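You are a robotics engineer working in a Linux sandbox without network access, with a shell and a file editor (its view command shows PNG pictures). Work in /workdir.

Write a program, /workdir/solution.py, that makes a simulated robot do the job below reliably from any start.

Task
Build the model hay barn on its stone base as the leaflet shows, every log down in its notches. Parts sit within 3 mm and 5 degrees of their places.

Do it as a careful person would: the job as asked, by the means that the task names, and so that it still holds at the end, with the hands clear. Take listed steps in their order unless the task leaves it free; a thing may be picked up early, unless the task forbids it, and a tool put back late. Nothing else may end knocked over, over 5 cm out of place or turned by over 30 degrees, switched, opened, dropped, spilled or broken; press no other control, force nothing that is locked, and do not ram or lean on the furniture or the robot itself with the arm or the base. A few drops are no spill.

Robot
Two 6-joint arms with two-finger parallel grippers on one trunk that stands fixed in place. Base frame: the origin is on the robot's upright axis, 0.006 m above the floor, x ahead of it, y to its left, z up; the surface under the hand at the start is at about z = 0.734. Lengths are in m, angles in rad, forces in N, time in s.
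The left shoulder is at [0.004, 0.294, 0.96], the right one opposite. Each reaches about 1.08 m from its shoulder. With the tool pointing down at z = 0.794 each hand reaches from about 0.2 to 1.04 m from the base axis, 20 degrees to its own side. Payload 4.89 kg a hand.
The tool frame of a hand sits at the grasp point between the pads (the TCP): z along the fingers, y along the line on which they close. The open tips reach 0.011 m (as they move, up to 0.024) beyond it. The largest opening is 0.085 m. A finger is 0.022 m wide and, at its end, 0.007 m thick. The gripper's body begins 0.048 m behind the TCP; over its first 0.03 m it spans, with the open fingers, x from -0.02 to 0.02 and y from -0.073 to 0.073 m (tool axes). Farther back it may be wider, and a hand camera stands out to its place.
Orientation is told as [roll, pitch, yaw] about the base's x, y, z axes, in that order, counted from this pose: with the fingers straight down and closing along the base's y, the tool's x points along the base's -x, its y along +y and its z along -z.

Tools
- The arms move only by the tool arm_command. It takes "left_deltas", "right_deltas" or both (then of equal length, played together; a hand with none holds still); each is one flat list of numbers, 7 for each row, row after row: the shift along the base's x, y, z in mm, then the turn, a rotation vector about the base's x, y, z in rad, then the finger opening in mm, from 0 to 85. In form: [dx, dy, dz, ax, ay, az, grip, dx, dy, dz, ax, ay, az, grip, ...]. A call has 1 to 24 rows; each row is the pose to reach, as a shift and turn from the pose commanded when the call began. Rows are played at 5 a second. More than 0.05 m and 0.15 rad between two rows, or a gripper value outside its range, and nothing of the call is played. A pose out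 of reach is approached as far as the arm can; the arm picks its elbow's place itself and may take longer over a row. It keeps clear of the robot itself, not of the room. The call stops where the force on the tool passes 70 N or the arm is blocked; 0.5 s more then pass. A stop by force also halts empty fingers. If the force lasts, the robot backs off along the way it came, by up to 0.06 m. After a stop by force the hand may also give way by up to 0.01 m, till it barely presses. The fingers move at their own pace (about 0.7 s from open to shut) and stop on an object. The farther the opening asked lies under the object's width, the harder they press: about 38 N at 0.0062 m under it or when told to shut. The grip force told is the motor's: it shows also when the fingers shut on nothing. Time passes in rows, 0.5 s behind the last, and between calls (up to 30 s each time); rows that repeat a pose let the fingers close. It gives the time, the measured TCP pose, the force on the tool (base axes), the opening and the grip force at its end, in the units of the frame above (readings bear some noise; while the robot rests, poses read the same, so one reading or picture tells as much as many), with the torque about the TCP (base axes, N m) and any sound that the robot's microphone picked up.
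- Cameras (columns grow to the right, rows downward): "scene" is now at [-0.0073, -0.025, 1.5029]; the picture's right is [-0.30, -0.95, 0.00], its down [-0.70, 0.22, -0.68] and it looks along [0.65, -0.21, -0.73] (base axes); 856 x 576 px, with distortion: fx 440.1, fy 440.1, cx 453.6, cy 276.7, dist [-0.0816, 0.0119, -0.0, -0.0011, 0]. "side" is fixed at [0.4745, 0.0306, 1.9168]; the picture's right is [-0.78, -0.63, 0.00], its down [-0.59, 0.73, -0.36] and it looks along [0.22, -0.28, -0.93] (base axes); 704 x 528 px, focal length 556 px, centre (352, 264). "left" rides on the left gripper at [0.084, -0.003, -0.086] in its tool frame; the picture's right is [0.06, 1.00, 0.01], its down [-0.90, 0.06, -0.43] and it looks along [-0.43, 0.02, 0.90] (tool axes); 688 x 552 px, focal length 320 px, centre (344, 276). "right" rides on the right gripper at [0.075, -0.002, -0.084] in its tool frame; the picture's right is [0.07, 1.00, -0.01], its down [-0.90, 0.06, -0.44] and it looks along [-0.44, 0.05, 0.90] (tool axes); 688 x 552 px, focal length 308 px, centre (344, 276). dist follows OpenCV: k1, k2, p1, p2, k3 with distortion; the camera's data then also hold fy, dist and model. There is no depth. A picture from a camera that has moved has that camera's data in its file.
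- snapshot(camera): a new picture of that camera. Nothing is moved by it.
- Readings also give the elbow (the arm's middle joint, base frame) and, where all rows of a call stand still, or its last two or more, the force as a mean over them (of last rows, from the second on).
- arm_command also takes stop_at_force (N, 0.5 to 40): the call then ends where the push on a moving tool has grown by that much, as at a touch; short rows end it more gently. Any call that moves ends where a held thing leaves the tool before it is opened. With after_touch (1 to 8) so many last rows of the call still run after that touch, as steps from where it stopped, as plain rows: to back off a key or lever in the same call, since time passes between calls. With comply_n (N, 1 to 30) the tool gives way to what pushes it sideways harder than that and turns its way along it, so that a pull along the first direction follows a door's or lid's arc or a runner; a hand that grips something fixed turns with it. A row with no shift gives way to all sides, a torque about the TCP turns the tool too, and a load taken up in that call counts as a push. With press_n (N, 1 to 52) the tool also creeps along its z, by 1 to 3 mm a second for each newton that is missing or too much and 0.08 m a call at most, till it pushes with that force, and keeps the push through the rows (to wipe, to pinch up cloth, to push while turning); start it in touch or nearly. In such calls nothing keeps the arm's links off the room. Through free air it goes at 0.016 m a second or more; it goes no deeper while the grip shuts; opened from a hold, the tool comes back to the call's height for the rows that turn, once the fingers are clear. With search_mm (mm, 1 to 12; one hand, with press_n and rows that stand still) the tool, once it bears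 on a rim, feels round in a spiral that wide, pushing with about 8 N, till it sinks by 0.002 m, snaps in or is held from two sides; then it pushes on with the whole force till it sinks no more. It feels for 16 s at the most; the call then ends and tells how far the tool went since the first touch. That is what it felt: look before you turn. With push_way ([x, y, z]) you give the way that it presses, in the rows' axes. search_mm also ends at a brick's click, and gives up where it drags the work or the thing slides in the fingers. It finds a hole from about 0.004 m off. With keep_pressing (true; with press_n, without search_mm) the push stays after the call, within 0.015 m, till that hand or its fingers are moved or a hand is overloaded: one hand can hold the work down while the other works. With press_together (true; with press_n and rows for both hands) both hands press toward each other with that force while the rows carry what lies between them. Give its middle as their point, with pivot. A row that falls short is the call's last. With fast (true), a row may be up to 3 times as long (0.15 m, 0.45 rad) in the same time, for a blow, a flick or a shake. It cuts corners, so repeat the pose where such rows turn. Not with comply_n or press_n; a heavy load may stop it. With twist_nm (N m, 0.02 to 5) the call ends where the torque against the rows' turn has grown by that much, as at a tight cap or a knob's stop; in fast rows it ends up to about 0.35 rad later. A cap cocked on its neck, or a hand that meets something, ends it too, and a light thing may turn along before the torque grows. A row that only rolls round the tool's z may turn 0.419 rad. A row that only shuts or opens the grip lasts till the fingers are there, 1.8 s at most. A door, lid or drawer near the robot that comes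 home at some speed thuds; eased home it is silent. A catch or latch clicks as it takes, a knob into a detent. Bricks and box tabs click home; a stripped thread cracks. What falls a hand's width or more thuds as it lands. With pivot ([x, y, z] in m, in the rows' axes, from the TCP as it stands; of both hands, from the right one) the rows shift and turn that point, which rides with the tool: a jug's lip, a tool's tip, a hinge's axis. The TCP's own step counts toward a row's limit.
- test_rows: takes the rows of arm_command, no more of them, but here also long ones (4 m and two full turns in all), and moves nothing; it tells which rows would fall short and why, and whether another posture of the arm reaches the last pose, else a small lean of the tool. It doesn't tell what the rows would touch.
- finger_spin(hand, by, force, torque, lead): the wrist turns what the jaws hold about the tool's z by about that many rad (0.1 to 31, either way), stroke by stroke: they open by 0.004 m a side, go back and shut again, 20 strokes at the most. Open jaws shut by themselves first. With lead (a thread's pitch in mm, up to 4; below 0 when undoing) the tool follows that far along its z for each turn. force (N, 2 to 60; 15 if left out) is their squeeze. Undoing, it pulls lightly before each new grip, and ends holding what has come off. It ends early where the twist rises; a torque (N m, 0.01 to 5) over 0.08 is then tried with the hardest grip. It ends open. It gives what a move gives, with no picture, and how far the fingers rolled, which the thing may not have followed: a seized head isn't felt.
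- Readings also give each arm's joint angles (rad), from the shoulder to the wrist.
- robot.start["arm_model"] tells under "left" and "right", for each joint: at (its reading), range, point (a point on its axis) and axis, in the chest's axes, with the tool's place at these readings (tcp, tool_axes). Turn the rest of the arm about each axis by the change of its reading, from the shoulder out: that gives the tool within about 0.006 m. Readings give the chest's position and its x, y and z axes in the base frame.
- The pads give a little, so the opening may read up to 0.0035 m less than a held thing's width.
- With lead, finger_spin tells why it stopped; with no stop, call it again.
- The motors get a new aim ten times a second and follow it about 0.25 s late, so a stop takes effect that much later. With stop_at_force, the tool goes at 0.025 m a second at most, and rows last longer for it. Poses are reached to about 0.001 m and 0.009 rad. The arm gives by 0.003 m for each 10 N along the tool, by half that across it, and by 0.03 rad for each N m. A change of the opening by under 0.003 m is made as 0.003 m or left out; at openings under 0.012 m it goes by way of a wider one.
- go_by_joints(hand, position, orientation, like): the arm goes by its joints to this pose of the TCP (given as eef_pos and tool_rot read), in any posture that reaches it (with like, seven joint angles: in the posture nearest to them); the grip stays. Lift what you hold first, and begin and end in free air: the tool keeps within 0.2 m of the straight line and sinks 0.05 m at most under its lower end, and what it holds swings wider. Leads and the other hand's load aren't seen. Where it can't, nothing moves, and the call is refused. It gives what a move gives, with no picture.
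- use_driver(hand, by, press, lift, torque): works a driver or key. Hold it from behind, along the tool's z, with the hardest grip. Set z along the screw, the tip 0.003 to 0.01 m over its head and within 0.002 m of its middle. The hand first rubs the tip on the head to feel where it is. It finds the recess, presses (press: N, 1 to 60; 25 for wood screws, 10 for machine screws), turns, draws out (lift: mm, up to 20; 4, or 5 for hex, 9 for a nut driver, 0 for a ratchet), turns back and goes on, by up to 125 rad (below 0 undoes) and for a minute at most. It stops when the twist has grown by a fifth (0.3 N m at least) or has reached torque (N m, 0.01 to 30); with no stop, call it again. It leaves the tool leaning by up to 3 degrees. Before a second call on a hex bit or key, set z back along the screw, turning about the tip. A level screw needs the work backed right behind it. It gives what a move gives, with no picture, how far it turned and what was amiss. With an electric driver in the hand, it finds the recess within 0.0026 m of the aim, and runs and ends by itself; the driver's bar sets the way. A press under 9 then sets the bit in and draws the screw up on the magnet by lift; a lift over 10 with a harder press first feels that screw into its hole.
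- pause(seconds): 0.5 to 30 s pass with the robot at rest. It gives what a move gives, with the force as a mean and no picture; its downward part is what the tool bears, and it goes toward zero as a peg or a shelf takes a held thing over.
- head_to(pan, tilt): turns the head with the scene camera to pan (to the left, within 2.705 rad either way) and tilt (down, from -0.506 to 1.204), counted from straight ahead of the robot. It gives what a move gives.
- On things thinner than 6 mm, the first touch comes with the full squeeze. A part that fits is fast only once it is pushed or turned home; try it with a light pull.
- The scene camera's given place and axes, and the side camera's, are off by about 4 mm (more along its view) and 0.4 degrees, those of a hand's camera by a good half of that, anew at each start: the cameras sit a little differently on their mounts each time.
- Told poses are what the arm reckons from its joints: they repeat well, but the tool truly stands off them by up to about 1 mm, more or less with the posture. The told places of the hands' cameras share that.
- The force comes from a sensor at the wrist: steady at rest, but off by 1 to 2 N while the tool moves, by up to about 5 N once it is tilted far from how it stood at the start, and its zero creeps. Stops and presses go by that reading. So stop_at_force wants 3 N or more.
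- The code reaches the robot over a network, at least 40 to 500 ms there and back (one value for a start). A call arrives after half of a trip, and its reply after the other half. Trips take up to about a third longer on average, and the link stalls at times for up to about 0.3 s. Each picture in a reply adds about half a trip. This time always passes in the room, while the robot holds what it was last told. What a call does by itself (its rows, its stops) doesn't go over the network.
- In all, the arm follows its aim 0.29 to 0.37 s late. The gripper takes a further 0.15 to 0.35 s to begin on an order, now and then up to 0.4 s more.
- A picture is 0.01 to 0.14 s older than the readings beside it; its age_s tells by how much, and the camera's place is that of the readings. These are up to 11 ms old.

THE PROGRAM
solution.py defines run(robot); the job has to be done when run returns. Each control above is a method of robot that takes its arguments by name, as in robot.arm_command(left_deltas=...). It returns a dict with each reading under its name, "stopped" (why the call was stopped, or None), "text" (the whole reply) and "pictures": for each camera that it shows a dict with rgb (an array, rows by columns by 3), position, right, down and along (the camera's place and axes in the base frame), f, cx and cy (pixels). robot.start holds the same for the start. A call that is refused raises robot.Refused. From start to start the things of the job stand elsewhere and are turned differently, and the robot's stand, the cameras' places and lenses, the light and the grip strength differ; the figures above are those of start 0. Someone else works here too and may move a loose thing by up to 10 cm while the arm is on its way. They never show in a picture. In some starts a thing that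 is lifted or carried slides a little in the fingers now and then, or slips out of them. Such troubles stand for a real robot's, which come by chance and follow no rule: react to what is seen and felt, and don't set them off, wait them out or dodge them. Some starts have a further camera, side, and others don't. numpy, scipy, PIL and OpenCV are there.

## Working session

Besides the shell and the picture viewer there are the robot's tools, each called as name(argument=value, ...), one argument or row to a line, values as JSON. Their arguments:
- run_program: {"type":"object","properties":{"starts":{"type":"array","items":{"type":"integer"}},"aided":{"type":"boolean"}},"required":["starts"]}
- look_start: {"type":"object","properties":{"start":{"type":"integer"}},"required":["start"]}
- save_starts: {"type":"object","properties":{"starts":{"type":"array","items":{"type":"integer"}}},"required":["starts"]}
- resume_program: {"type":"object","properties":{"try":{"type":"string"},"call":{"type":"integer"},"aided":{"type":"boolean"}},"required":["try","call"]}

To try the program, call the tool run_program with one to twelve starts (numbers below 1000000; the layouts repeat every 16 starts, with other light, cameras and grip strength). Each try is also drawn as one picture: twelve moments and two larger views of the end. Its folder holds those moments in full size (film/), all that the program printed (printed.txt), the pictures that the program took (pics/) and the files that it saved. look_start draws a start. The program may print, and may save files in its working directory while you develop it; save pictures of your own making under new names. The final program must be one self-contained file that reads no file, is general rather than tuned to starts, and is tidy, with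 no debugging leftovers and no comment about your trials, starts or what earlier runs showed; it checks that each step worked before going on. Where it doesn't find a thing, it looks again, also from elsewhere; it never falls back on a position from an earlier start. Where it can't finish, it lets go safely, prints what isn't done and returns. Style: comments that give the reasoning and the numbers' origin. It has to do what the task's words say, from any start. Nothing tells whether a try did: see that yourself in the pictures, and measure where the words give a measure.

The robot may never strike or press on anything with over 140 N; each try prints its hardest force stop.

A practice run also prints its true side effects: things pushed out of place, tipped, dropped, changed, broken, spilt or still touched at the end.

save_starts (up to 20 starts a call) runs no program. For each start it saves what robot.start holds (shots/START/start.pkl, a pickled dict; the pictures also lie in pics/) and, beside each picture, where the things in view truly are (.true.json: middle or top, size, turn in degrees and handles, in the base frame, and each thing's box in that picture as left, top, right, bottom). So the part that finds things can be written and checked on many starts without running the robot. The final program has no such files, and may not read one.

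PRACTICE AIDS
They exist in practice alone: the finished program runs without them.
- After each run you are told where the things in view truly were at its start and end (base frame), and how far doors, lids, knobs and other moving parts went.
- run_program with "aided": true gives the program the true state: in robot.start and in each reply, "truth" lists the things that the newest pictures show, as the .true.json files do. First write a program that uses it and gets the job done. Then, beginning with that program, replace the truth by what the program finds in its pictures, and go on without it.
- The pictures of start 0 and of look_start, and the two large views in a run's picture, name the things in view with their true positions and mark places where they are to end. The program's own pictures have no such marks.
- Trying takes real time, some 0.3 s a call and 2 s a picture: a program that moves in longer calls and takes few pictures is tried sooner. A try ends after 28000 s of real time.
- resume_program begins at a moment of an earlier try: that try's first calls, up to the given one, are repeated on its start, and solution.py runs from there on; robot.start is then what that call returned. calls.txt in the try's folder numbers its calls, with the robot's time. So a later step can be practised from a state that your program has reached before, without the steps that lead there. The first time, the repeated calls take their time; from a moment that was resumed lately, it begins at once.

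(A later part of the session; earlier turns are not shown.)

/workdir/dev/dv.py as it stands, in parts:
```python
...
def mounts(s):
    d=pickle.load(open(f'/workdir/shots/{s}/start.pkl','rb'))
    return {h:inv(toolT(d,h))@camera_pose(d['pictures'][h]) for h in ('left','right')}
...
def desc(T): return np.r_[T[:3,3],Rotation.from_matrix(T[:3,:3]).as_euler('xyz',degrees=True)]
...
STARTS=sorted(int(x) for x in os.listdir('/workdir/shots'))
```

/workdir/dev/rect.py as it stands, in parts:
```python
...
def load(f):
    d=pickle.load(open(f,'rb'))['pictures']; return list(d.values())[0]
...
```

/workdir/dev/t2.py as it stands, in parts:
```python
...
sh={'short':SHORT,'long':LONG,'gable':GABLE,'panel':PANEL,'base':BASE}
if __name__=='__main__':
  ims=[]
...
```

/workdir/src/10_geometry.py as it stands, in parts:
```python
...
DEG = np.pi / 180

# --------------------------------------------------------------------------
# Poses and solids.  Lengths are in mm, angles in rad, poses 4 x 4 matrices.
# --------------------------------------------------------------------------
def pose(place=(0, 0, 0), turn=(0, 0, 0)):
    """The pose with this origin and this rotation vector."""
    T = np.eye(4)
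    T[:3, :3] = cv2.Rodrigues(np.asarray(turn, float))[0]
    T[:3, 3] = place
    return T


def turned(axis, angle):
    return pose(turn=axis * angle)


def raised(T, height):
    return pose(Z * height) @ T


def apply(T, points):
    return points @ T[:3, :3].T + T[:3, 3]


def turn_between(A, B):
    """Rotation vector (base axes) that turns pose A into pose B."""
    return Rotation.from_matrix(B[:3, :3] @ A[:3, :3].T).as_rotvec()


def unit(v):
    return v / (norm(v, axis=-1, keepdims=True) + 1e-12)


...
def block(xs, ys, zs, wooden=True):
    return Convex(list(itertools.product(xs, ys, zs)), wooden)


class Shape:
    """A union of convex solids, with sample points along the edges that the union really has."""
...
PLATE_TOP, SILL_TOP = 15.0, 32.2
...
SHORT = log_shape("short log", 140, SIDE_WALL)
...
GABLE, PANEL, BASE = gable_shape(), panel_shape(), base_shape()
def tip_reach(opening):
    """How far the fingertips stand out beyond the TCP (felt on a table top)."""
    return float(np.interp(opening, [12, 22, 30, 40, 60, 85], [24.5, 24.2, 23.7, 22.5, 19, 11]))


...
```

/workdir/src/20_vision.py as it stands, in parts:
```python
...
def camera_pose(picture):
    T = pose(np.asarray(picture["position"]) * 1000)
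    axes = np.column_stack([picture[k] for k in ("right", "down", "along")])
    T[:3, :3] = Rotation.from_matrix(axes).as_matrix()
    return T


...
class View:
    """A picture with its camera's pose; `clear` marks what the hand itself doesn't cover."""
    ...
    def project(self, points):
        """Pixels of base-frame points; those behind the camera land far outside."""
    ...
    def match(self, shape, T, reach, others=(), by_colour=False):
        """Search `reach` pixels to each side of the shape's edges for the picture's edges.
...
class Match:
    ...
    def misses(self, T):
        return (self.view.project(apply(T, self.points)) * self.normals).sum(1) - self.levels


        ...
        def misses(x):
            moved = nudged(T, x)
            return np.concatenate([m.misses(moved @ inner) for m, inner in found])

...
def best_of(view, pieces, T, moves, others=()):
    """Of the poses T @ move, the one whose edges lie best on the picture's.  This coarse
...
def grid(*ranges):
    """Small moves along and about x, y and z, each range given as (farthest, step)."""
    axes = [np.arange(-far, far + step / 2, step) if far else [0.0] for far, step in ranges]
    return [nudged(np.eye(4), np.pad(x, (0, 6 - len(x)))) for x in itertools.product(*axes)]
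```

View /workdir/start0/pics/000_scene.png

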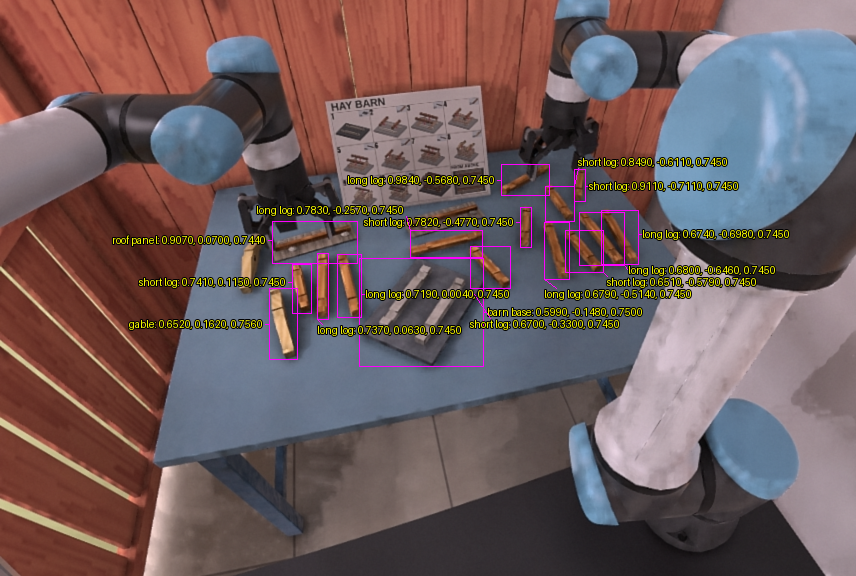

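View /workdir/v/lay.png

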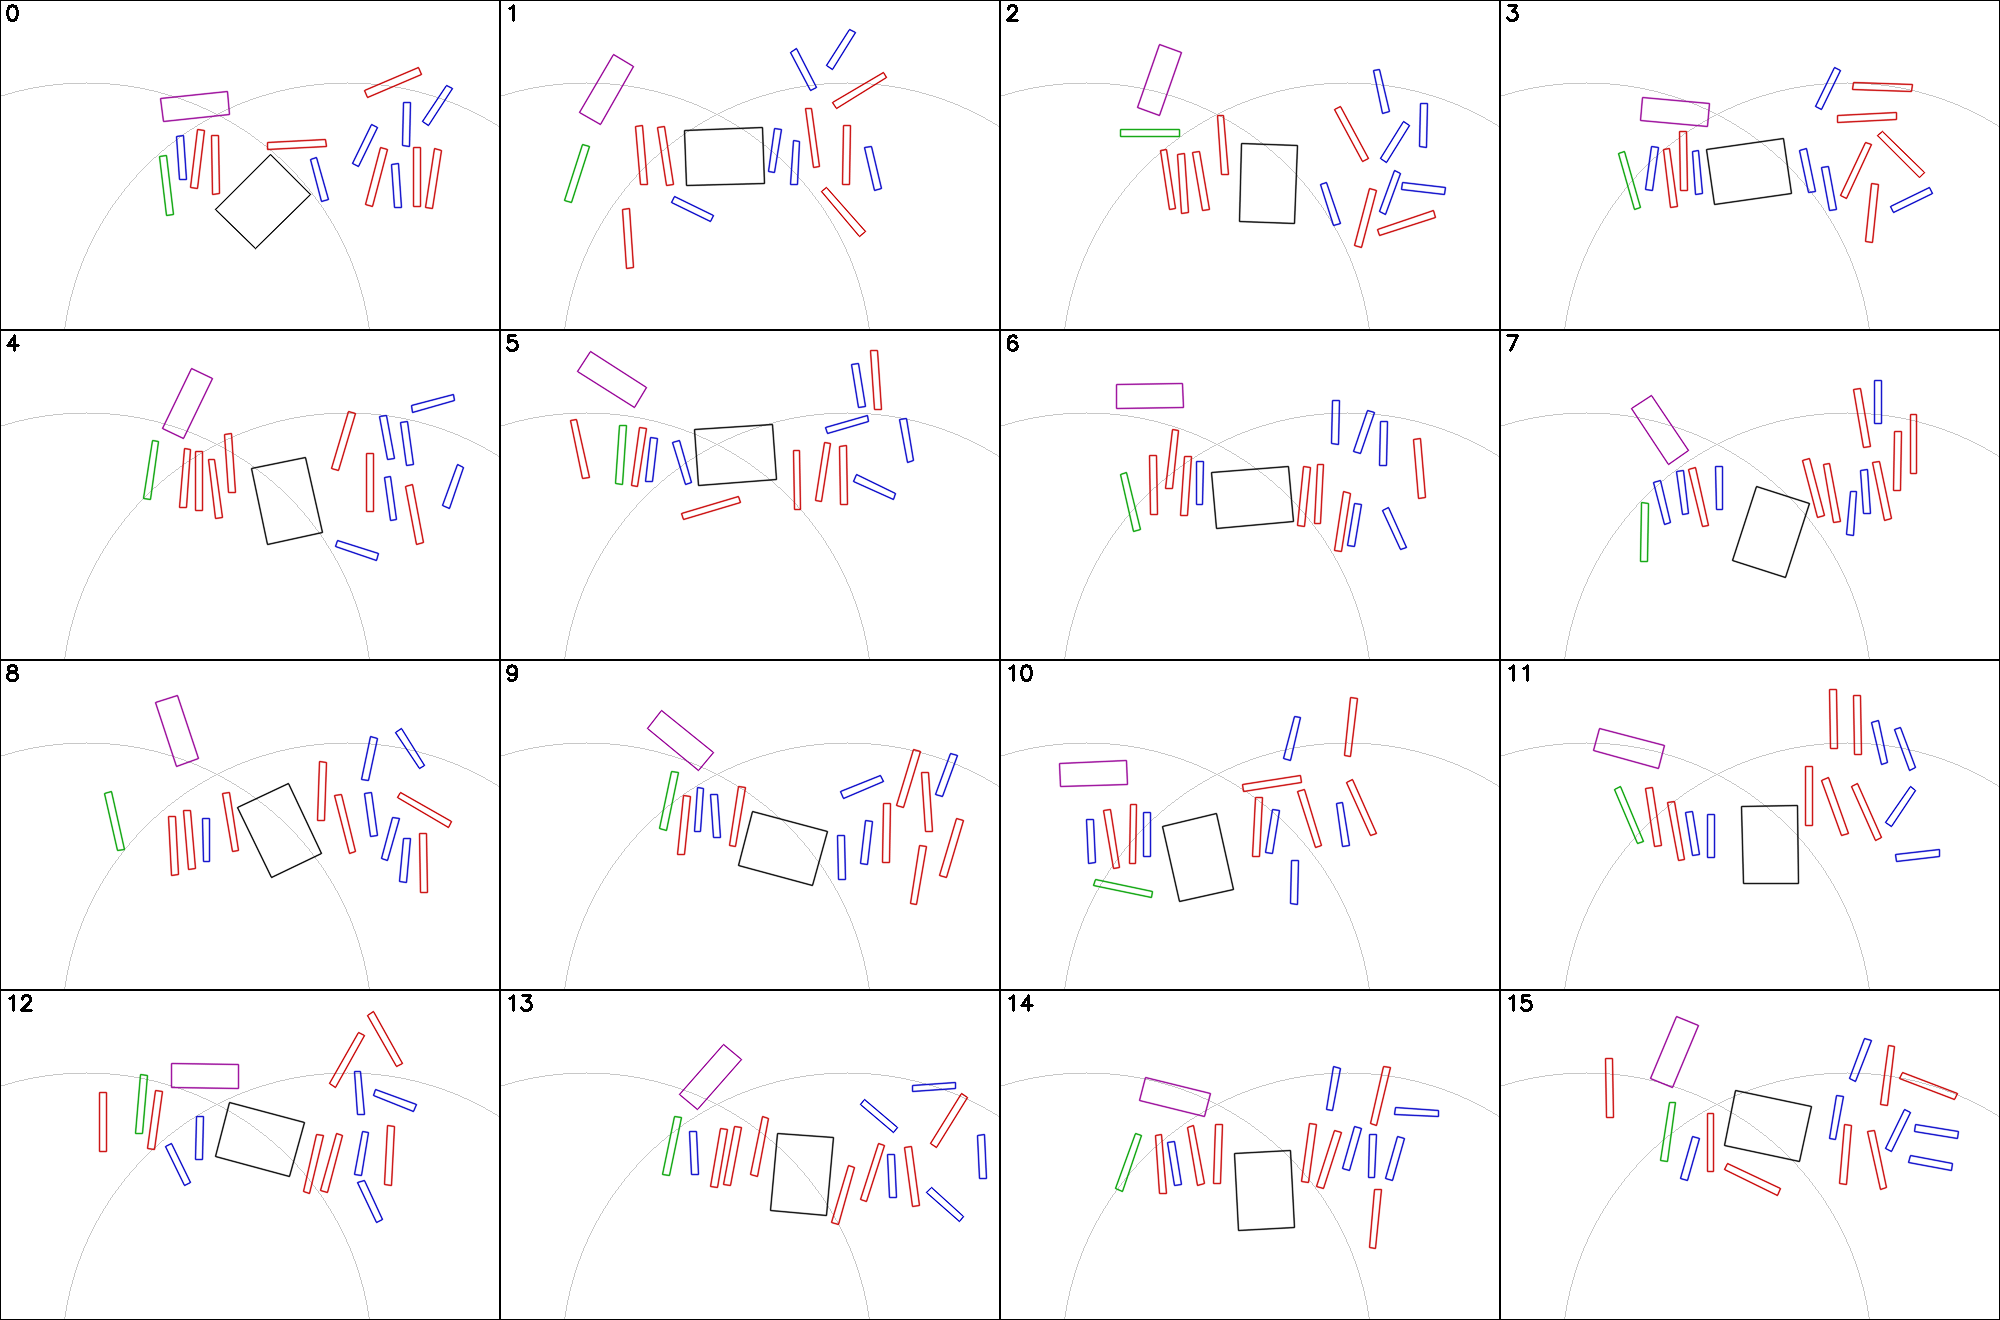

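```bash
cd /workdir && ls runs/003_start0 runs/005_start16 runs/002_start0 && cat solution.py && python -c "
import pickle
d=pickle.load(open('shots/0/start.pkl','rb'))
print(d.keys())
import pprint
pprint.pprint(d['arm_model'],width=200)
print({k:(v if k!='rgb' else v.shape) for k,v in d['pictures']['scene'].items()})
"
```

```text
runs/002_start0:
base0.pkl
base1.pkl
base2.pkl
calls.txt
film
film.png
gab0.pkl
gab1.pkl
gab2.pkl
gab3.pkl
gab4.pkl
gab5.pkl
leaf0.pkl
leaf1.pkl
leaf2.pkl
leaf3.pkl
leaf4.pkl
log0.pkl
log1.pkl
log2.pkl
log3.pkl
log4.pkl
pics
printed.txt
roof0.pkl
scene.pkl
solution.py

runs/003_start0:
baseside.pkl
calls.txt
drag0.pkl
drag1.pkl
film
film.png
g0.pkl
g22.pkl
g40.pkl
g85.pkl
gside.pkl
held.pkl
own0.pkl
own12.pkl
own22.pkl
own30.pkl
own40.pkl
own60.pkl
own85.pkl
pics
pre.pkl
printed.txt
roofa.pkl
roofend.pkl
solution.py

runs/005_start16:
cal0.pkl
cal1.pkl
cal2.pkl
cal3.pkl
cal4.pkl
cal5.pkl
cal6.pkl
calls.txt
film
film.png
pics
printed.txt
roofend.pkl
roofside.pkl
rooftop.pkl
solution.py
import numpy as np, cv2, pickle, time
from scipy.spatial.transform import Rotation as Rot
R0=np.diag([-1.,1,-1])
def rpy(r,p,y): return Rot.from_euler('xyz',[r,p,y]).as_matrix()@R0
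class Arm:
    def __init__(s,robot,h):
        s.r=robot;s.h=h;d=robot.start
        s.p=np.array(d[h+'_eef_pos']);s.R=rpy(*d[h+'_tool_rot']);s.g=min(85,d[h+'_grip_width']*1000);s.last=d
    def move(s,p=None,R=None,g=None,step=.045,rstep=.14,**kw):
        p=s.p if p is None else np.array(p,float);R=s.R if R is None else R
        if g is not None:s.g=g
        while True:
            dp=p-s.p;rv=Rot.from_matrix(R@s.R.T).as_rotvec()
            n=max(1,int(np.ceil(max(np.linalg.norm(dp)/step,np.linalg.norm(rv)/rstep))));m=min(n,24)
            rows=[]
            for i in range(1,m+1): rows+=list(dp*i/n*1000)+list(rv*i/n)+[s.g]
            d=s.r.arm_command(**{s.h+'_deltas':[float(x) for x in rows]},**kw);s.last=d
            s.p=s.p+dp*m/n;s.R=Rot.from_rotvec(rv*m/n).as_matrix()@s.R
            e=np.array(d[s.h+'_eef_pos'])-s.p
            if d['stopped'] or np.linalg.norm(e)>.003:
                s.p=np.array(d[s.h+'_eef_pos']);s.R=rpy(*d[s.h+'_tool_rot']);return d
            if m==n:return d
def snap(robot,cam,name):
    d=robot.snapshot(camera=cam);pickle.dump(d,open(name+'.pkl','wb'));return d
def err(A,d,tag=''):
    h=A.h
    e=(np.array(d[h+'_eef_pos'])-A.p)*1000;r=Rot.from_matrix(rpy(*d[h+'_tool_rot'])@A.R.T).as_rotvec()*1000
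    print(tag,d['clock'],np.round(e,1),np.round(r).astype(int),d[h+'_contact_force'],(d['stopped'] or '')[:30])
def rows(A,ds,**kw):
    r=[]
    for x in ds: r+=[float(v) for v in x]+[0,0,0,A.g]
    d=A.r.arm_command(**{A.h+'_deltas':r},**kw);A.p=A.p+np.array(ds[-1])/1000;return d
def run(robot):
    L=Arm(robot,'left');R=Arm(robot,'right')
    L.move([.5,.4,1.05])
    for P,yaw in (([.6,-.15,.87],.8),([.85,-.06,.87],-1.4)):
        err(R,R.move(P,rpy(0,0,yaw)),'arrive');err(R,robot.pause(seconds=.5),'pause');err(R,robot.pause(seconds=2),'pause')
        for dx in ([.3,0,0],[.3,0,0],[.3,0,0],[-.5,0,0],[-.5,0,0],[0,.5,0],[0,.5,0],[0,-.5,0],[0,-.5,0]):
            err(R,rows(R,[dx]*2),str(dx))
        for k in range(2):
            err(R,rows(R,[[0,0,-8]]*2),'dn8');err(R,rows(R,[[0,0,-2*i] for i in range(1,5)],stop_at_force=4),'dn8 slow');err(R,rows(R,[[0,0,-1*i] for i in range(1,5)],stop_at_force=4),'dn4 slow')
            err(R,rows(R,[[0,0,20]]*2),'up')
        for a in (.003,.003,.003,-.005,-.005):
            err(R,R.move(R=Rot.from_rotvec([0,0,a]).as_matrix()@R.R),f'yaw{a}')
    R.move([.5,-.5,1.0],rpy(0,0,0))
    L.move([.80,.10,.86],rpy(0,-.3,0),g=0)
    L.move([.875,.068,.772]);d=L.move([.875,.068,.75],step=.0015,stop_at_force=3)
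    err(L,rows(L,[[0,0,-1.5]]*2),'press')
    for i in range(3): err(L,rows(L,[[-2*k,0,0] for k in range(1,4)]),'drag')
    L.move(L.p+[0,0,.08]);L.move([.84,.05,.83],rpy(0,0,0),g=85)
    L.move([.90,.0,.81],rpy(0,-.6,1.67));snap(robot,'left','roofend')
    L.move([.88,.07,.81],rpy(0,-.6,.1));snap(robot,'left','roofside')
    L.move([.85,.07,.85],rpy(0,0,0));L.move([.87,.07,.83],rpy(0,0,1.67));snap(robot,'left','rooftop')
    L.move([.5,.4,1.05],rpy(0,0,0))
    c=np.array([.599,-.148])
    for i,(yaw,pit) in enumerate(((-2.2,0),(-.785,0),(-.785,.5),(.785,-.5),(.785,0),(2.355,0),(2.355,.5))):
        R.move([*c,.86],rpy(0,pit,yaw));rows(R,[[0,0,0]]);snap(robot,'right',f'cal{i}')
dict_keys(['stopped', 'text', 'clock', 'left_eef_pos', 'left_tool_rot', 'left_contact_force', 'left_moment', 'left_grip_width', 'left_grasp_force', 'left_joint angles', 'left_elbow', 'right_eef_pos', 'right_tool_rot', 'right_contact_force', 'right_moment', 'right_grip_width', 'right_grasp_force', 'right_joint angles', 'right_elbow', 'chest position', 'chest axes', 'head pan, tilt', 'pictures', 'arm_model'])
{'left': {'at': [0.41678, 0.28868, 0.0, 1.49697, 1.78547, 1.5701, 0.41696],
          'axis': [[0.0, 0.0, -1.0], [0.4048, 0.9144, 0.0], [0.0, 0.0, 0.0], [0.4048, 0.9144, 0.0], [-0.4048, -0.9144, 0.0], [0.9144, -0.4048, -0.0002], [0.0005, 0.0005, 1.0]],
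          'point': [[0.06, 0.42, 0.0], [0.0041, 0.2938, 0.0], [0.0041, 0.2938, 0.0], [0.1678, 0.3646, 0.4074], [0.518, 0.2096, 0.3238], [0.4666, 0.0934, 0.3238], [0.558, 0.0529, 0.2238]],
          'range': [[-2.96706, 2.96706], [-1.65806, 1.95477], [0.0, 0.0], [0.03491, 2.86234], [-1.15192, 4.76475], [-2.96706, 2.96706], [-3.05433, 3.05433]],
          'slides': [False, False, False, False, False, False, False],
          'tcp': [0.5579, 0.0528, 0.0817],
          'tool_axes': [[-1.0, -0.0002, 0.0005], [-0.0002, 1.0, -0.0005], [-0.0005, -0.0005, -1.0]]},
 'right': {'at': [-0.25133, 0.11048, 0.0, 1.70955, 1.82073, 1.57062, -0.25115],
           'axis': [[0.0, 0.0, 1.0], [0.2487, 0.9686, 0.0], [0.0, 0.0, 0.0], [0.2487, 0.9686, 0.0], [-0.2487, -0.9686, 0.0], [-0.9686, 0.2487, -0.0007], [0.0008, -0.0001, -1.0]],
           'point': [[0.06, -0.42, 0.0], [0.0943, -0.2863, 0.0], [0.0943, -0.2863, 0.0], [0.1071, -0.4249, 0.4224], [0.4751, -0.5194, 0.3257], [0.5067, -0.3964, 0.3257], [0.6036, -0.4212, 0.2258]],
           'range': [[-2.96706, 2.96706], [-1.65806, 1.95477], [0.0, 0.0], [0.03491, 2.86234], [-1.15192, 4.76475], [-2.96706, 2.96706], [-3.05433, 3.05433]],
           'slides': [False, False, False, False, False, False, False],
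           'tcp': [0.6037, -0.4213, 0.0838],
           'tool_axes': [[-1.0, 0.0003, -0.0008], [0.0003, 1.0, -0.0001], [0.0008, -0.0001, -1.0]]}}
{'position': array([-0.0073, -0.025 ,  1.5029]), 'right': array([-0.3027, -0.9531,  0.    ]), 'down': array([-0.6982,  0.2218, -0.6807]), 'along': array([ 0.6487, -0.2061, -0.7326]), 'f': 440.1, 'cx': 453.6, 'cy': 276.7, 'fy': 440.1, 'dist': array([-0.0816,  0.0119, -0.    , -0.0011,  0.    ]), 'model': 'radial', 'age_s': 0.075, 'rgb': (576, 856, 3)}
```

```bash
cd /workdir && cat > dev/t7.py <<'EOF'
exec(open('/workdir/dev/dv.py').read())
data=pickle.load(open('dev/caldata.pkl','rb'))
ims=[]
for s,h,p,tool,E,sup in [data[i] for i in (0,5,33,60)]:
    v=View(p,camera_pose(p))
    im=cv2.resize(p['rgb'][...,::-1],None,fx=3,fy=3,interpolation=cv2.INTER_CUBIC)
    im=(255*(im/255.)**0.6).astype(np.uint8)
    for sg in (-1,1):
        c=(v.project(apply(tool,np.array([3,sg*47,-15])))*3).astype(int)
        ims.append(np.pad(im,((300,300),(200,200),(0,0)))[c[1]+50:c[1]+600,c[0]:c[0]+400])
cv2.imwrite('v/a.png',np.vstack([np.hstack(ims[i:i+4]) for i in (0,4)]))
EOF
python dev/t7.py
```

```text
(no output)
```

View /workdir/v/a.png

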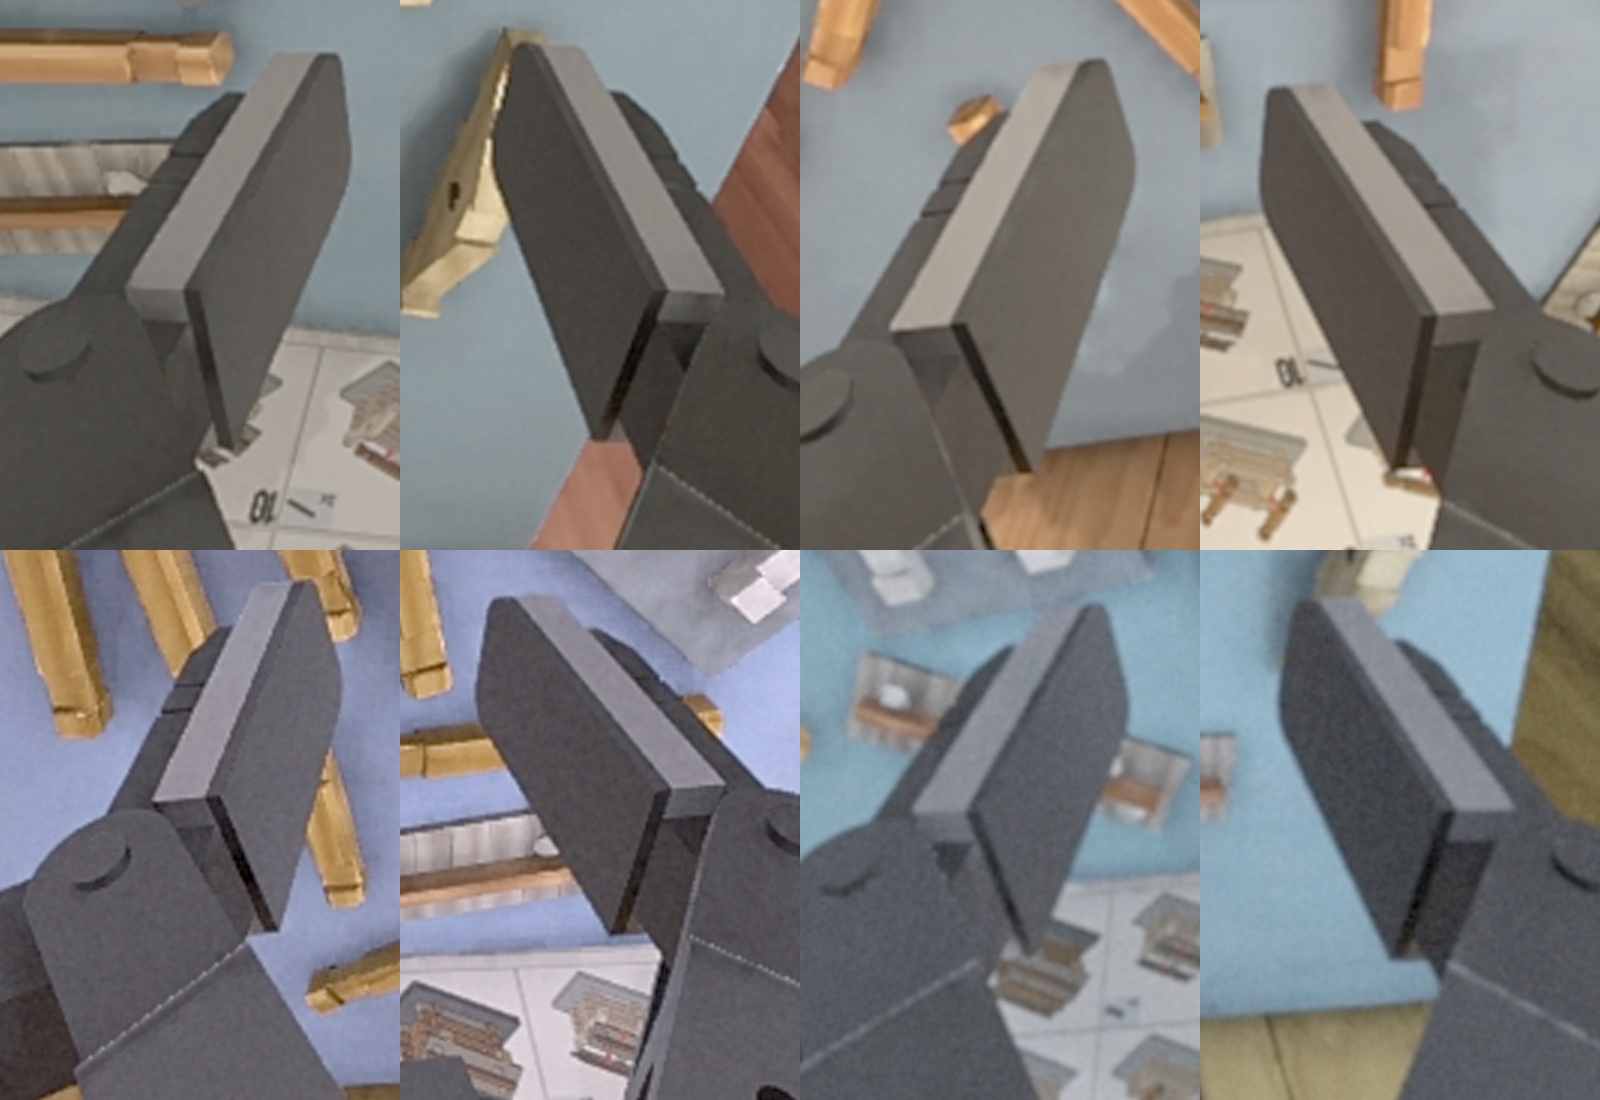

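```bash
cd /workdir && cat > dev/t7.py <<'EOF'
exec(open('/workdir/dev/dv.py').read())
data=pickle.load(open('dev/caldata.pkl','rb'))
W={}
for s in STARTS:
    d=pickle.load(open(f'/workdir/shots/{s}/start.pkl','rb'))
    for h in ('left','right'): W[s,h]=d[h+'_grip_width']*1000
print(set(W.values()))
def marks(g=42.65,PA=1.3,PB=6.5,Z0=-26.5,Z1=8.5,PW=11.):
    return Shape('pads',[b for s in (-1,1) for b in (block((PW-.1,PW),(s*(g+PA),s*(g+PB)),(Z0,Z1)),block((-PW,-PW+.1),(s*g,s*(g+.1)),(Z0+1,Z1-2)))],0.099)
def marks(g=42.65,PA=1.3,PB=6.5,Z0=-26.5,Z1=7.,PW=11.,PT=11.):
    segs=[]
    for s in (-1,1):
        segs+=[((PW,s*(g+PA),Z0),(PW,s*(g+PA),Z1)),((PW,s*(g+PB),Z0),(PW,s*(g+PB),Z1-4)),((PW,s*(g+PA+.5),Z0),(PW,s*(g+PB-.5),Z0)),((-PW,s*g,Z0),(-PW,s*g,Z1)),((-7,s*g,PT),(7,s*g,PT))]
    S=Shape('pads',[block((-1,1),(-1,1),(-300,-290))],1)
    t=(np.arange(10)+.5)/10
    S.points=np.vstack([np.array(a)+np.outer(t,np.subtract(b,a)) for a,b in segs]);S.tangents=np.vstack([np.tile(unit(np.subtract(b,a)),(10,1)) for a,b in segs])
    S.inward=np.zeros_like(S.points);S.half_wedge=np.zeros(len(S.points))
    return S
if __name__=='__main__':
  MV=grid((8,1),(8,1),(8,1))
  S=marks();out=[];res=[]
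  for s,h,p,tool,E,sup in data:
    v=View(p,camera_pose(p))
    t0=time.time();T=best_of(v,[(S,np.eye(4))],tool,MV);t1=time.time()
    T,su=fit([v],[(S,np.eye(4))],T,[3,3,3,.003,.003,.003],reach=(3,2,2))
    F=inv(tool)@T;m=v.match(S,T,3)
    if len(m.weight)==100: res.append(m.misses(T))
    cam=apply(inv(tool),v.camera[:3,3]);far=cam+inv(tool)[:3,:3]@v.camera[:3,2]*400
    out.append(np.r_[apply(F,cam)-cam,desc(F)[3:],su,apply(E,cam)-cam,desc(E)[3:],apply(F,far)-apply(E,far)])
  out=np.array(out);print(out[:8]);print(out[32:34]);print(out.mean(0));print(out.std(0));print(t1-t0,np.sort(out[:,6])[:10])
  d=out[:,:6]-out[:,7:13];print(d.mean(0),d.std(0),abs(d).max(0))
  print(np.median(res,0).reshape(10,10))
EOF
python dev/t7.py
```

```text
{85.1, 85.0, 85.2, 85.3}
[[ 1.03  2.03 -0.26  0.08 -0.03 -0.11  1.    0.98  1.99  0.01  0.13 -0.08 -0.2   0.4   0.08 -0.1 ]
 [-0.01 -0.25  0.56 -0.07  0.05  0.05  1.    0.42 -0.36  0.75 -0.04  0.03  0.05 -0.27  0.3  -0.11]
 [ 1.89  1.22 -1.57 -0.13 -0.03  0.05  0.99  2.36  0.69 -0.22 -0.22 -0.32  0.04  1.32 -0.12 -0.26]
 [ 1.1   1.09 -0.26  0.03 -0.01 -0.08  0.99  1.01  0.68  0.69 -0.01 -0.06 -0.2   0.37 -0.2  -0.79]
 [-1.26  0.09  1.46 -0.11  0.02  0.1   1.   -1.3   1.48  2.43  0.05 -0.12  0.14  0.86 -0.27 -0.51]
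 [-2.13 -0.86 -0.84 -0.09  0.02  0.04  1.   -1.77 -1.07 -0.52 -0.09 -0.12  0.01  0.48  0.14  0.06]
 [-0.03  1.48  4.27  0.05 -0.04 -0.02  1.   -1.59 -2.82  0.62 -0.61  0.3  -0.09 -0.56 -0.07  2.71]
 [ 2.32 -0.17 -1.19  0.    0.07 -0.01  1.    2.94  0.32 -1.39  0.05  0.04  0.01 -0.4  -0.12  0.31]]
[[ 1.64  1.    1.89  0.1   0.02 -0.07  0.99  0.73  1.24  1.01  0.17  0.13 -0.1   0.25  0.05  0.49]
 [ 2.25  3.25  3.22  0.09  0.   -0.06  1.    2.17  3.56  2.93  0.17 -0.07  0.01  0.51  0.42  0.55]]
[ 0.95  0.55  0.37 -0.01  0.01 -0.    0.99  0.92  0.75  0.38  0.   -0.04  0.01  0.31 -0.07  0.12]
[1.74 1.45 2.09 0.1  0.03 0.08 0.01 2.12 1.78 2.01 0.17 0.15 0.14 1.11 0.84 1.01]
0.07432126998901367 [0.93 0.95 0.96 0.96 0.96 0.97 0.97 0.98 0.98 0.98]
[ 0.03 -0.2  -0.01 -0.01  0.04 -0.01] [1.21 1.01 1.03 0.13 0.14 0.11] [9.62 5.53 5.07 0.66 0.39 0.33]
[[-0.27 -0.23 -0.19 -0.19 -0.19 -0.19 -0.17 -0.14 -0.14 -0.11]
 [ 0.01 -0.01  0.   -0.01 -0.03 -0.05 -0.01 -0.02  0.02  0.12]
 [ 0.04  0.    0.01  0.   -0.01 -0.01 -0.03 -0.04 -0.06 -0.11]
 [ 0.15  0.18  0.17  0.16  0.17  0.19  0.14  0.16  0.15  0.14]
 [ 0.03  0.07  0.09  0.09  0.08  0.1   0.09  0.1   0.09  0.04]
 [ 0.21  0.18  0.17  0.15  0.14  0.13  0.13  0.08  0.07  0.04]
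 [-0.03 -0.02  0.    0.   -0.01  0.01  0.   -0.01 -0.11 -0.23]
 [-0.01  0.03  0.03  0.02 -0.02  0.01  0.01  0.05  0.06  0.09]
 [-0.12 -0.09 -0.1  -0.1  -0.1  -0.09 -0.12 -0.1  -0.08 -0.1 ]
 [ 0.01 -0.04 -0.08 -0.06 -0.06 -0.06 -0.04 -0.06 -0.08 -0.02]]
```

```bash
cd /workdir && cat runs/005_start16/printed.txt | head -60; python - <<'EOF'
import pickle
d=pickle.load(open('runs/005_start16/cal0.pkl','rb'));print({k:v for k,v in d.items() if k!='pictures'});print({k:v for k,v in d['pictures']['right'].items() if k!='rgb'})
EOF
grep -n -i "stop" runs/003_start0/printed.txt | head -5 | cut -c1-1500
```

```text
arrive 4.6 [ 0.1  0.7 -0.1] [2 4 1] [0.7, 0.0, -0.2] 
pause 5.8 [ 0.3  0.1 -0.1] [ 5  2 -1] [0.7, -0.3, 0.0] 
pause 8.5 [ 0.3  0.1 -0.1] [ 5  2 -1] [0.7, -0.4, 0.2] 
[0.3, 0, 0] 9.7 [ 0.   0.1 -0.1] [ 5  2 -1] [0.6, -0.2, -0.1] 
[0.3, 0, 0] 10.9 [-0.3  0.1 -0.1] [ 5  2 -1] [0.8, -0.3, -0.3] 
[0.3, 0, 0] 12.1 [ 0.3 -0.2  0. ] [ 5  2 -1] [-0.1, 0.2, -0.3] 
[-0.5, 0, 0] 13.3 [0.  0.4 0. ] [ 5  2 -1] [0.0, 0.4, -0.2] 
[-0.5, 0, 0] 14.5 [ 0.5  0.3 -0.1] [ 5  2 -1] [0.0, 0.2, -0.4] 
[0, 0.5, 0] 15.8 [ 0.5 -0.2 -0.1] [ 5  2 -1] [0.5, 0.1, -0.2] 
[0, 0.5, 0] 17.0 [ 0.7  0.1 -0.3] [ 3  4 -1] [0.3, 0.0, -0.5] 
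[0, -0.5, 0] 18.2 [ 0.3 -0.2  0.2] [ 5  2 -1] [0.6, -0.1, -0.1] 
[0, -0.5, 0] 19.4 [0.3 0.3 0.1] [ 5  2 -1] [0.6, 0.1, -0.3] 
dn8 20.6 [ 0.2  0.2 -0.3] [ 3  4 -1] [0.7, 0.6, 0.6] 
dn8 slow 22.2 [ 0.7  0.3 -0.3] [ 5  2 -1] [0.9, 0.3, 0.1] 
dn4 slow 23.8 [0.7 0.2 0.5] [ 3  4 -1] [0.3, 0.1, 0.5] 
up 25.1 [-0.1  0.5  0.2] [ 5  2 -1] [0.5, 0.2, -1.1] 
dn8 26.2 [-0.1  0.5 -0.6] [ 3  4 -1] [0.7, 0.1, 0.4] 
dn8 slow 27.9 [-0.1 -0.3  0.1] [ 5  2 -1] [0.9, 0.0, 0.2] 
dn4 slow 29.5 [-0.1 -0.2 -0.1] [ 3  4 -1] [0.5, -0.2, 0.4] 
up 30.7 [ 0. -0.  0.] [ 5  2 -1] [0.5, 0.4, -0.6] 
yaw0.003 31.7 [ 0.  -0.  -0.1] [ 5  2 -4] [0.6, 0.0, -0.5] 
yaw0.003 32.8 [ 0.  -0.  -0.1] [5 2 2] [0.6, 0.4, -0.4] 
yaw0.003 33.8 [ 0.  -0.  -0.1] [ 5  2 -1] [0.4, 0.2, -0.4] 
yaw-0.005 34.8 [ 0.  -0.  -0.1] [5 2 4] [0.4, 0.3, -0.5] 
yaw-0.005 35.8 [ 0.  -0.  -0.1] [5 2 0] [0.4, 0.0, -0.5] 
arrive 39.9 [-0.3  0.8 -0.8] [-3  1  0] [0.3, 0.1, -0.1] 
pause 41.1 [-0.4  0.8 -0.6] [-4  1  2] [0.0, 0.1, 0.2] 
pause 43.9 [-0.5  0.8 -0.6] [-4  1  2] [0.0, 0.1, 0.2] 
[0.3, 0, 0] 45.0 [ 0.1  0.1 -0.5] [-4  1  2] [-0.1, 0.0, -0.1] 
[0.3, 0, 0] 46.2 [-0.2  0.2 -0.5] [-4  1  2] [-0.1, -0.3, -0.2] 
[0.3, 0, 0] 47.4 [-0.5  0.2 -0.5] [-4  1  2] [0.0, -0.1, -0.4] 
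[-0.5, 0, 0] 48.6 [ 0.   0.2 -0.5] [-4  1  2] [-0.1, 0.2, -0.1] 
[-0.5, 0, 0] 49.8 [ 0.5  0.1 -0.5] [-4  1  2] [-0.1, -0.2, -0.4] 
[0, 0.5, 0] 51.0 [ 0.5 -0.4 -0.5] [-4  1  2] [-0.3, -0.2, -0.3] 
[0, 0.5, 0] 52.3 [ 0.   0.6 -0.4] [-4  1  2] [0.0, -0.2, -0.1] 
[0, -0.5, 0] 53.5 [-0.4  0.1 -0.1] [-4  1  2] [0.2, -0.1, 0.1] 
[0, -0.5, 0] 54.7 [-0.4  0.6 -0.3] [-4  1  2] [0.2, -0.3, -0.2] 
dn8 55.9 [-0.1  0.3 -0.3] [-4  1  2] [0.5, 0.6, 0.1] 
dn8 slow 57.5 [0.  0.3 0. ] [-4  1  2] [1.1, -0.2, 0.4] 
dn4 slow 59.1 [-0.1  0.3 -0.5] [-4  1  2] [0.3, 0.4, 0.0] 
up 60.4 [0.2 0.2 0.2] [-4  1  2] [0.6, 0.3, -0.1] 
dn8 61.5 [ 0.  -0.1 -0.7] [-4  1  2] [0.3, 0.4, 0.2] 
dn8 slow 63.4 [ 0.1  0.2 -0.4] [-4  1  2] [0.8, 0.0, -0.1] 
dn4 slow 65.0 [0.2 0.  0.3] [-4  1  2] [0.2, -0.2, -0.2] 
up 66.2 [ 0.2  0.1 -0.3] [-4  1  2] [0.3, -0.1, -0.6] 
yaw0.003 67.3 [ 0.1  0.1 -0.5] [-4  1 -1] [0.5, 0.0, -0.7] 
yaw0.003 68.3 [ 0.1  0.1 -0.4] [-4  1 -4] [0.4, 0.1, -0.5] 
yaw0.003 69.3 [ 0.2  0.1 -0.4] [-3  1  2] [0.4, 0.1, -0.8] 
yaw-0.005 70.3 [ 0.2  0.  -0.4] [-3  1 -4] [0.3, -0.1, -0.8] 
yaw-0.005 71.3 [ 0.2  0.  -0.4] [-4  1  3] [0.2, -0.4, -0.8] 
press 83.5 [0.  0.  1.4] [ 0 -2  0] [-0.7, 0.6, 3.6] 
drag 84.9 [1.  0.4 1.5] [ 0 -4  0] [2.1, 0.8, 4.0] 
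drag 86.3 [0.8 0.3 1.7] [-2 -4 -1] [1.8, 0.9, 3.1] 
drag 87.8 [ 0.9 -0.5  1.6] [ 0 -4  0] [2.5, 0.9, 3.2] 
{'stopped': None, 'text': 'taken', 'taken': ''}
{'position': array([ 0.6426, -0.0838,  0.9402]), 'right': array([ 0.7575, -0.651 ,  0.0478]), 'down': array([-0.584 , -0.6433,  0.4952]), 'along': array([-0.2916, -0.403 , -0.8675]), 'f': 282.7, 'cx': 344.0, 'cy': 276.0, 'age_s': 0.048}
2:STOP stopped in row 19 (right hand): the force on the tool changed by as much as was asked; the commanded pose now lies on the row's line, as far along as the tool got [ 0.0007 -0.0002  0.0099] clock: 43.1
14:touch85 43.1 stopped in row 19 (right hand): the force on the tool changed by as much as was asked; the commanded pose now lies on the row's line, as far along as the tool got [0.4607, -0.4002, 0.7449] [0.0, 0.0, -0.001] [-0.1, -0.3, 0.5] [0.05, -0.03, 0.02] 0.0853 0.3 [('stopped in row 19 (right hand)', "the force on the tool changed by as much as was asked; the commanded pose now lies on the row's line, as far along as the tool got")]
18:STOP stopped in row 13 (right hand): the force on the tool changed by as much as was asked; the commanded pose now lies on the row's line, as far along as the tool got [ 0.0007 -0.0004  0.018 ] clock: 54.4
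30:touch60 54.4 stopped in row 13 (right hand): the force on the tool changed by as much as was asked; the commanded pose now lies on the row's line, as far along as the tool got [0.4607, -0.4004, 0.753] [0.0, 0.0, -0.001] [0.5, 0.3, 0.5] [-0.04, 0.05, 0.01] 0.0605 0.1 [('stopped in row 13 (right hand)', "the force on the tool changed by as much as was asked; the commanded pose now lies on the row's line, as far along as the tool got")]
34:STOP stopped in row 10 (right hand): the force on the tool changed by as much as was asked; the commanded pose now lies on the row's line, as far along as the tool got [0.     0.0002 0.0215] clock: 65.2
```

```bash
cd /workdir && python - <<'EOF'
s=open('src/10_geometry.py').read()
s=s.replace('''# --------------------------------------------------------------------------
# The kit.''','''class Wires:
    """Bare straight edges, which can be fitted to a picture like a Shape."""

    def __init__(self, segments):
        a, b = np.array(segments, float).transpose(1, 0, 2)
        self.points = np.vstack([a + t * (b - a) for t in np.arange(0.05, 1, 0.1)])
        self.tangents = np.tile(unit(b - a), (10, 1))
        self.inward, self.half_wedge = 0 * self.points, np.zeros(len(self.points))

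    def hides(self, eye, points):
        return np.zeros(len(points), bool)


# --------------------------------------------------------------------------
# The kit.''')
s+='''

def pad_edges(opening):
    """What a hand's camera sees of its two pads: the light strip on the near side
    (three edges), and the far edge and the tip of the gripping face."""
    gap, tip = opening / 2, tip_reach(opening)
    root = tip - 37.5
    one = np.array([[(11, gap + 1.3, root), (11, gap + 1.3, tip - 4)],
                    [(11, gap + 6.5, root), (11, gap + 6.5, tip - 8)],
                    [(11, gap + 1.8, root), (11, gap + 6.0, root)],
                    [(-11, gap, root), (-11, gap, tip - 4)],
                    [(-7, gap, tip), (7, gap, tip)]])
    return Wires(np.vstack([one, one * (1, -1, 1)]))
'''
open('src/10_geometry.py','w').write(s)
EOF
cat > src/30_arm.py <<'EOF'


# --------------------------------------------------------------------------
# One arm: its reach, its moves and its camera
# --------------------------------------------------------------------------

# Link lengths as robot.start["arm_model"] tells them.
WRIST_OFFSET, WRIST_LINK, HAND_LENGTH = 134.0, 100.0, 242.0
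MAX_STRETCH = 806.0   # shoulder to forearm's end; 817 would be the singular, straight elbow
MAX_ROLL = 2.85       # the last joint ends at 3.05


class Arm:
    def __init__(self, robot, side):
        self.robot, self.side = robot, side
        self.sign = 1 if side == "left" else -1
        start = robot.start
        self.shoulder = 1000 * np.add(start["chest position"], start["arm_model"][side]["point"][0])
        self.read(start)
        self.aim, self.opening = self.tool, min(self.width, 85.0)
        self.mount = self.told_mount = inv(self.tool) @ camera_pose(self.snapshot())
        self.white = (1, 1, 1)

    def read(self, reply):
        self.tool = pose(np.asarray(reply[self.side + "_eef_pos"]) * 1000)
        turn = Rotation.from_euler("xyz", reply[self.side + "_tool_rot"])
        self.tool[:3, :3] = turn.as_matrix() @ np.diag([-1.0, 1.0, -1.0])
        self.width = 1000 * reply[self.side + "_grip_width"]
        self.force = np.asarray(reply.get(self.side + "_mean force", reply[self.side + "_contact_force"]))

    def wrist(self, place, pointing):
        """For a TCP place and tool axis: the forearm's end, the corner of the
        wrist, and the direction from that corner to the tool's axis."""
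        centre = place - HAND_LENGTH * pointing
        dx, dy, _ = centre - self.shoulder
        heading = np.arctan2(dy, dx) + self.sign * np.arcsin(min(WRIST_OFFSET / np.hypot(dx, dy), 1))
        left = np.array([-np.sin(heading), np.cos(heading), 0])
        outward = unit(np.cross(pointing, left))
        corner = centre - WRIST_LINK * outward
        return corner + self.sign * WRIST_OFFSET * left, corner, outward

    def strain(self, T):
        """How far a tool pose stretches the arm, and the last joint's angle
        there, which is 0 with the camera on the shoulder's side."""
        forearm, _, outward = self.wrist(T[:3, 3], T[:3, 2])
        return norm(forearm - self.shoulder), np.arctan2(outward @ T[:3, 1], -outward @ T[:3, 0])

    def reaches(self, T, spare=0.0):
        stretch, roll = self.strain(T)
        return stretch < MAX_STRETCH - spare and abs(roll) < MAX_ROLL

    def tool_pose(self, place, pointing=-Z, roll=0.0):
        T = pose(place)
        x = -self.wrist(T[:3, 3], pointing)[2]
        T[:3, :3] = np.column_stack([x, np.cross(pointing, x), pointing])
        return T @ turned(Z, roll)

    def line(self, A, B, step=40.0):
        """Tool poses from A to B.  The last joint's angle is blended as such,
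        so that the hand turns the way round which that joint can go."""
        roll_a, roll_b = self.strain(A)[1], self.strain(B)[1]
        n = max(1, int(np.ceil(norm(B[:3, 3] - A[:3, 3]) / step)))
        while True:
            poses = []
            for t in np.arange(1, n + 1) / n:
                mix = (1 - t) * A + t * B
                poses.append(self.tool_pose(mix[:3, 3], unit(mix[:3, 2]), (1 - t) * roll_a + t * roll_b))
            turn = max(norm(turn_between(a, b)) for a, b in zip([A] + poses, poses))
            if turn < 0.14:   # a row may turn by 0.15
                return poses
            n = int(n * turn / 0.14) + 1

    def play(self, poses, opening=None, **options):
        """Go through the poses, one to a row.  Returns whether the arm got to the end."""
        self.opening = self.opening if opening is None else opening
        for first in range(0, len(poses), 24):
            chunk = poses[first:first + 24]
            rows = [[*(T[:3, 3] - self.aim[:3, 3]), *turn_between(self.aim, T), self.opening] for T in chunk]
            reply = self.robot.arm_command(**{self.side + "_deltas": np.ravel(rows).tolist()}, **options)
            self.reply = reply
            self.read(reply)
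            # Rows count from the pose last commanded.  Where the robot has changed
            # that by itself, the measured pose is the best guess of it.
            self.aim = chunk[-1]
            if reply["stopped"] or norm(self.tool[:3, 3] - self.aim[:3, 3]) > 4:
                self.aim = self.tool
                return False
        return True

    def move(self, T, step=40.0, opening=None, **options):
        """Straight to T; the repeated row lets the arm, which lags, come to rest."""
        return self.play(self.line(self.aim, T, step) + [T], opening, **options)

    def grip(self, opening):
        self.play([self.aim] * 3, opening)

    def snapshot(self):
        return self.robot.snapshot(camera=self.side)["pictures"][self.side]

    def look(self):
        picture = self.snapshot()
        self.tool = camera_pose(picture) @ inv(self.told_mount)
        return View(picture, self.tool @ self.mount, self.white, self.tool, self.width)

    def calibrate(self):
        """The camera sits some mm off its told place.  The open fingers are a target
        whose place is known exactly: where they seem to be gives that error."""
        picture = self.snapshot()
        view, pads = View(picture, self.told_mount), [(pad_edges(self.width), np.eye(4))]
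        seen = best_of(view, pads, np.eye(4), grid((8, 1), (8, 1), (8, 1)))
        seen, support = fit([view], pads, seen, (3, 3, 3, 0.003, 0.003, 0.003), reach=(3, 2, 2))
        if support > 0.8:
            self.mount = inv(seen) @ self.told_mount
        return support > 0.8
EOF
cat > dev/x1.py <<'EOF'

import pickle
np.set_printoptions(precision=2,suppress=True,linewidth=170)
def desc(T): return np.r_[T[:3,3],Rotation.from_matrix(T[:3,:3]).as_euler('xyz',degrees=True)]
DOWN=turned(Y,np.pi)
I4=np.eye(4)
def run(robot):
    L=Arm(robot,'left');R=Arm(robot,'right');print(L.calibrate(),R.calibrate())
    th=robot.start['truth'];th=th['things'] if isinstance(th,dict) else th
    def P(t): return pose((t['centre'][0]*1000,t['centre'][1]*1000,t['foot_top_z'][0]*1000),Z*t['yaw']*DEG)
    B=P([t for t in th if t['name']=='barn base'][0])
    S=min([P(t) for t in th if t['name']=='short log'],key=lambda T:norm(T[:3,3]-B[:3,3]))
    L.move(L.tool_pose((400,350,1080)))
    def flip(T): return min([T,T@turned(Z,np.pi)],key=lambda T:abs(R.strain(T@DOWN)[1]))
    G=pose((0,0,27.7))@DOWN
    S=flip(S)
    R.move(raised(S@G,50),opening=36);v=R.look()
    S2,su=fit([v],[(SHORT,I4)],S,[3,3,2,.01,.01,.03],colour_reach=(10,5));print('log',desc(inv(S)@S2),su)
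    R.move(S2@G,step=15);R.grip(0);R.move(raised(S2@G,70))
    slot=flip(B@pose((66,0,SILL_TOP-11),Z*np.pi/2));inner=inv(B)@slot
    H=inv(G)
    for off in ((0,0,0),(0,0,0),(1,0,0),(2,0,0),(3,0,0),(0,1,0),(0,2,0),(0,3,0),(-1,-1,0),(0,0,.03)):
        R.move(raised(B@inner@inv(H),18));v=R.look()
        T,s1=fit([v],[(SHORT,I4)],v.tool@H,[2,1,2,.02,.05,.01],others=[(BASE,B)]);H=inv(v.tool)@T
        B2,s2=fit([v],[(BASE,I4)],B,[3,3,3,.003,.003,.02],others=[(SHORT,T)],reach=(6,3,2));print('H',desc(G@H),round(s1,2),'B',desc(inv(B)@B2),round(s2,2));B=B2
        seat=B@inner;tgt=seat@pose((off[0],off[1],0),Z*off[2])@inv(H)
        R.move(raised(tgt,9))
        ok=R.move(raised(tgt,-3),step=1,stop_at_force=4)
        print('  off',off,ok,desc(inv(seat)@R.tool@H),R.force,R.reply['clock'])
        if (inv(seat)@R.tool@H)[2,3]>2:
            R.play([R.aim]*8,press_n=8,comply_n=1);R.aim=R.tool
            print('  comply',desc(inv(seat)@R.tool@H),R.force,R.reply['clock'],R.reply['stopped'])
        if (inv(seat)@R.tool@H)[2,3]>2:
            R.play([R.aim]*4,press_n=8,search_mm=4);R.aim=R.tool
            print('  search',desc(inv(seat)@R.tool@H),R.force,R.reply['clock'],R.reply['text'][:400])
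        R.move(raised(R.aim,12))
    R.move(seat@inv(H));R.grip(32);R.move(raised(R.aim,40));v=R.look()
    T,s1=fit([v],[(SHORT,I4)],seat,[2,2,2,.02,.05,.03],others=[(BASE,B)]);print(desc(inv(seat)@T),s1)
EOF
cat src/*.py dev/x1.py > solution.py
```

```text
(no output)
```

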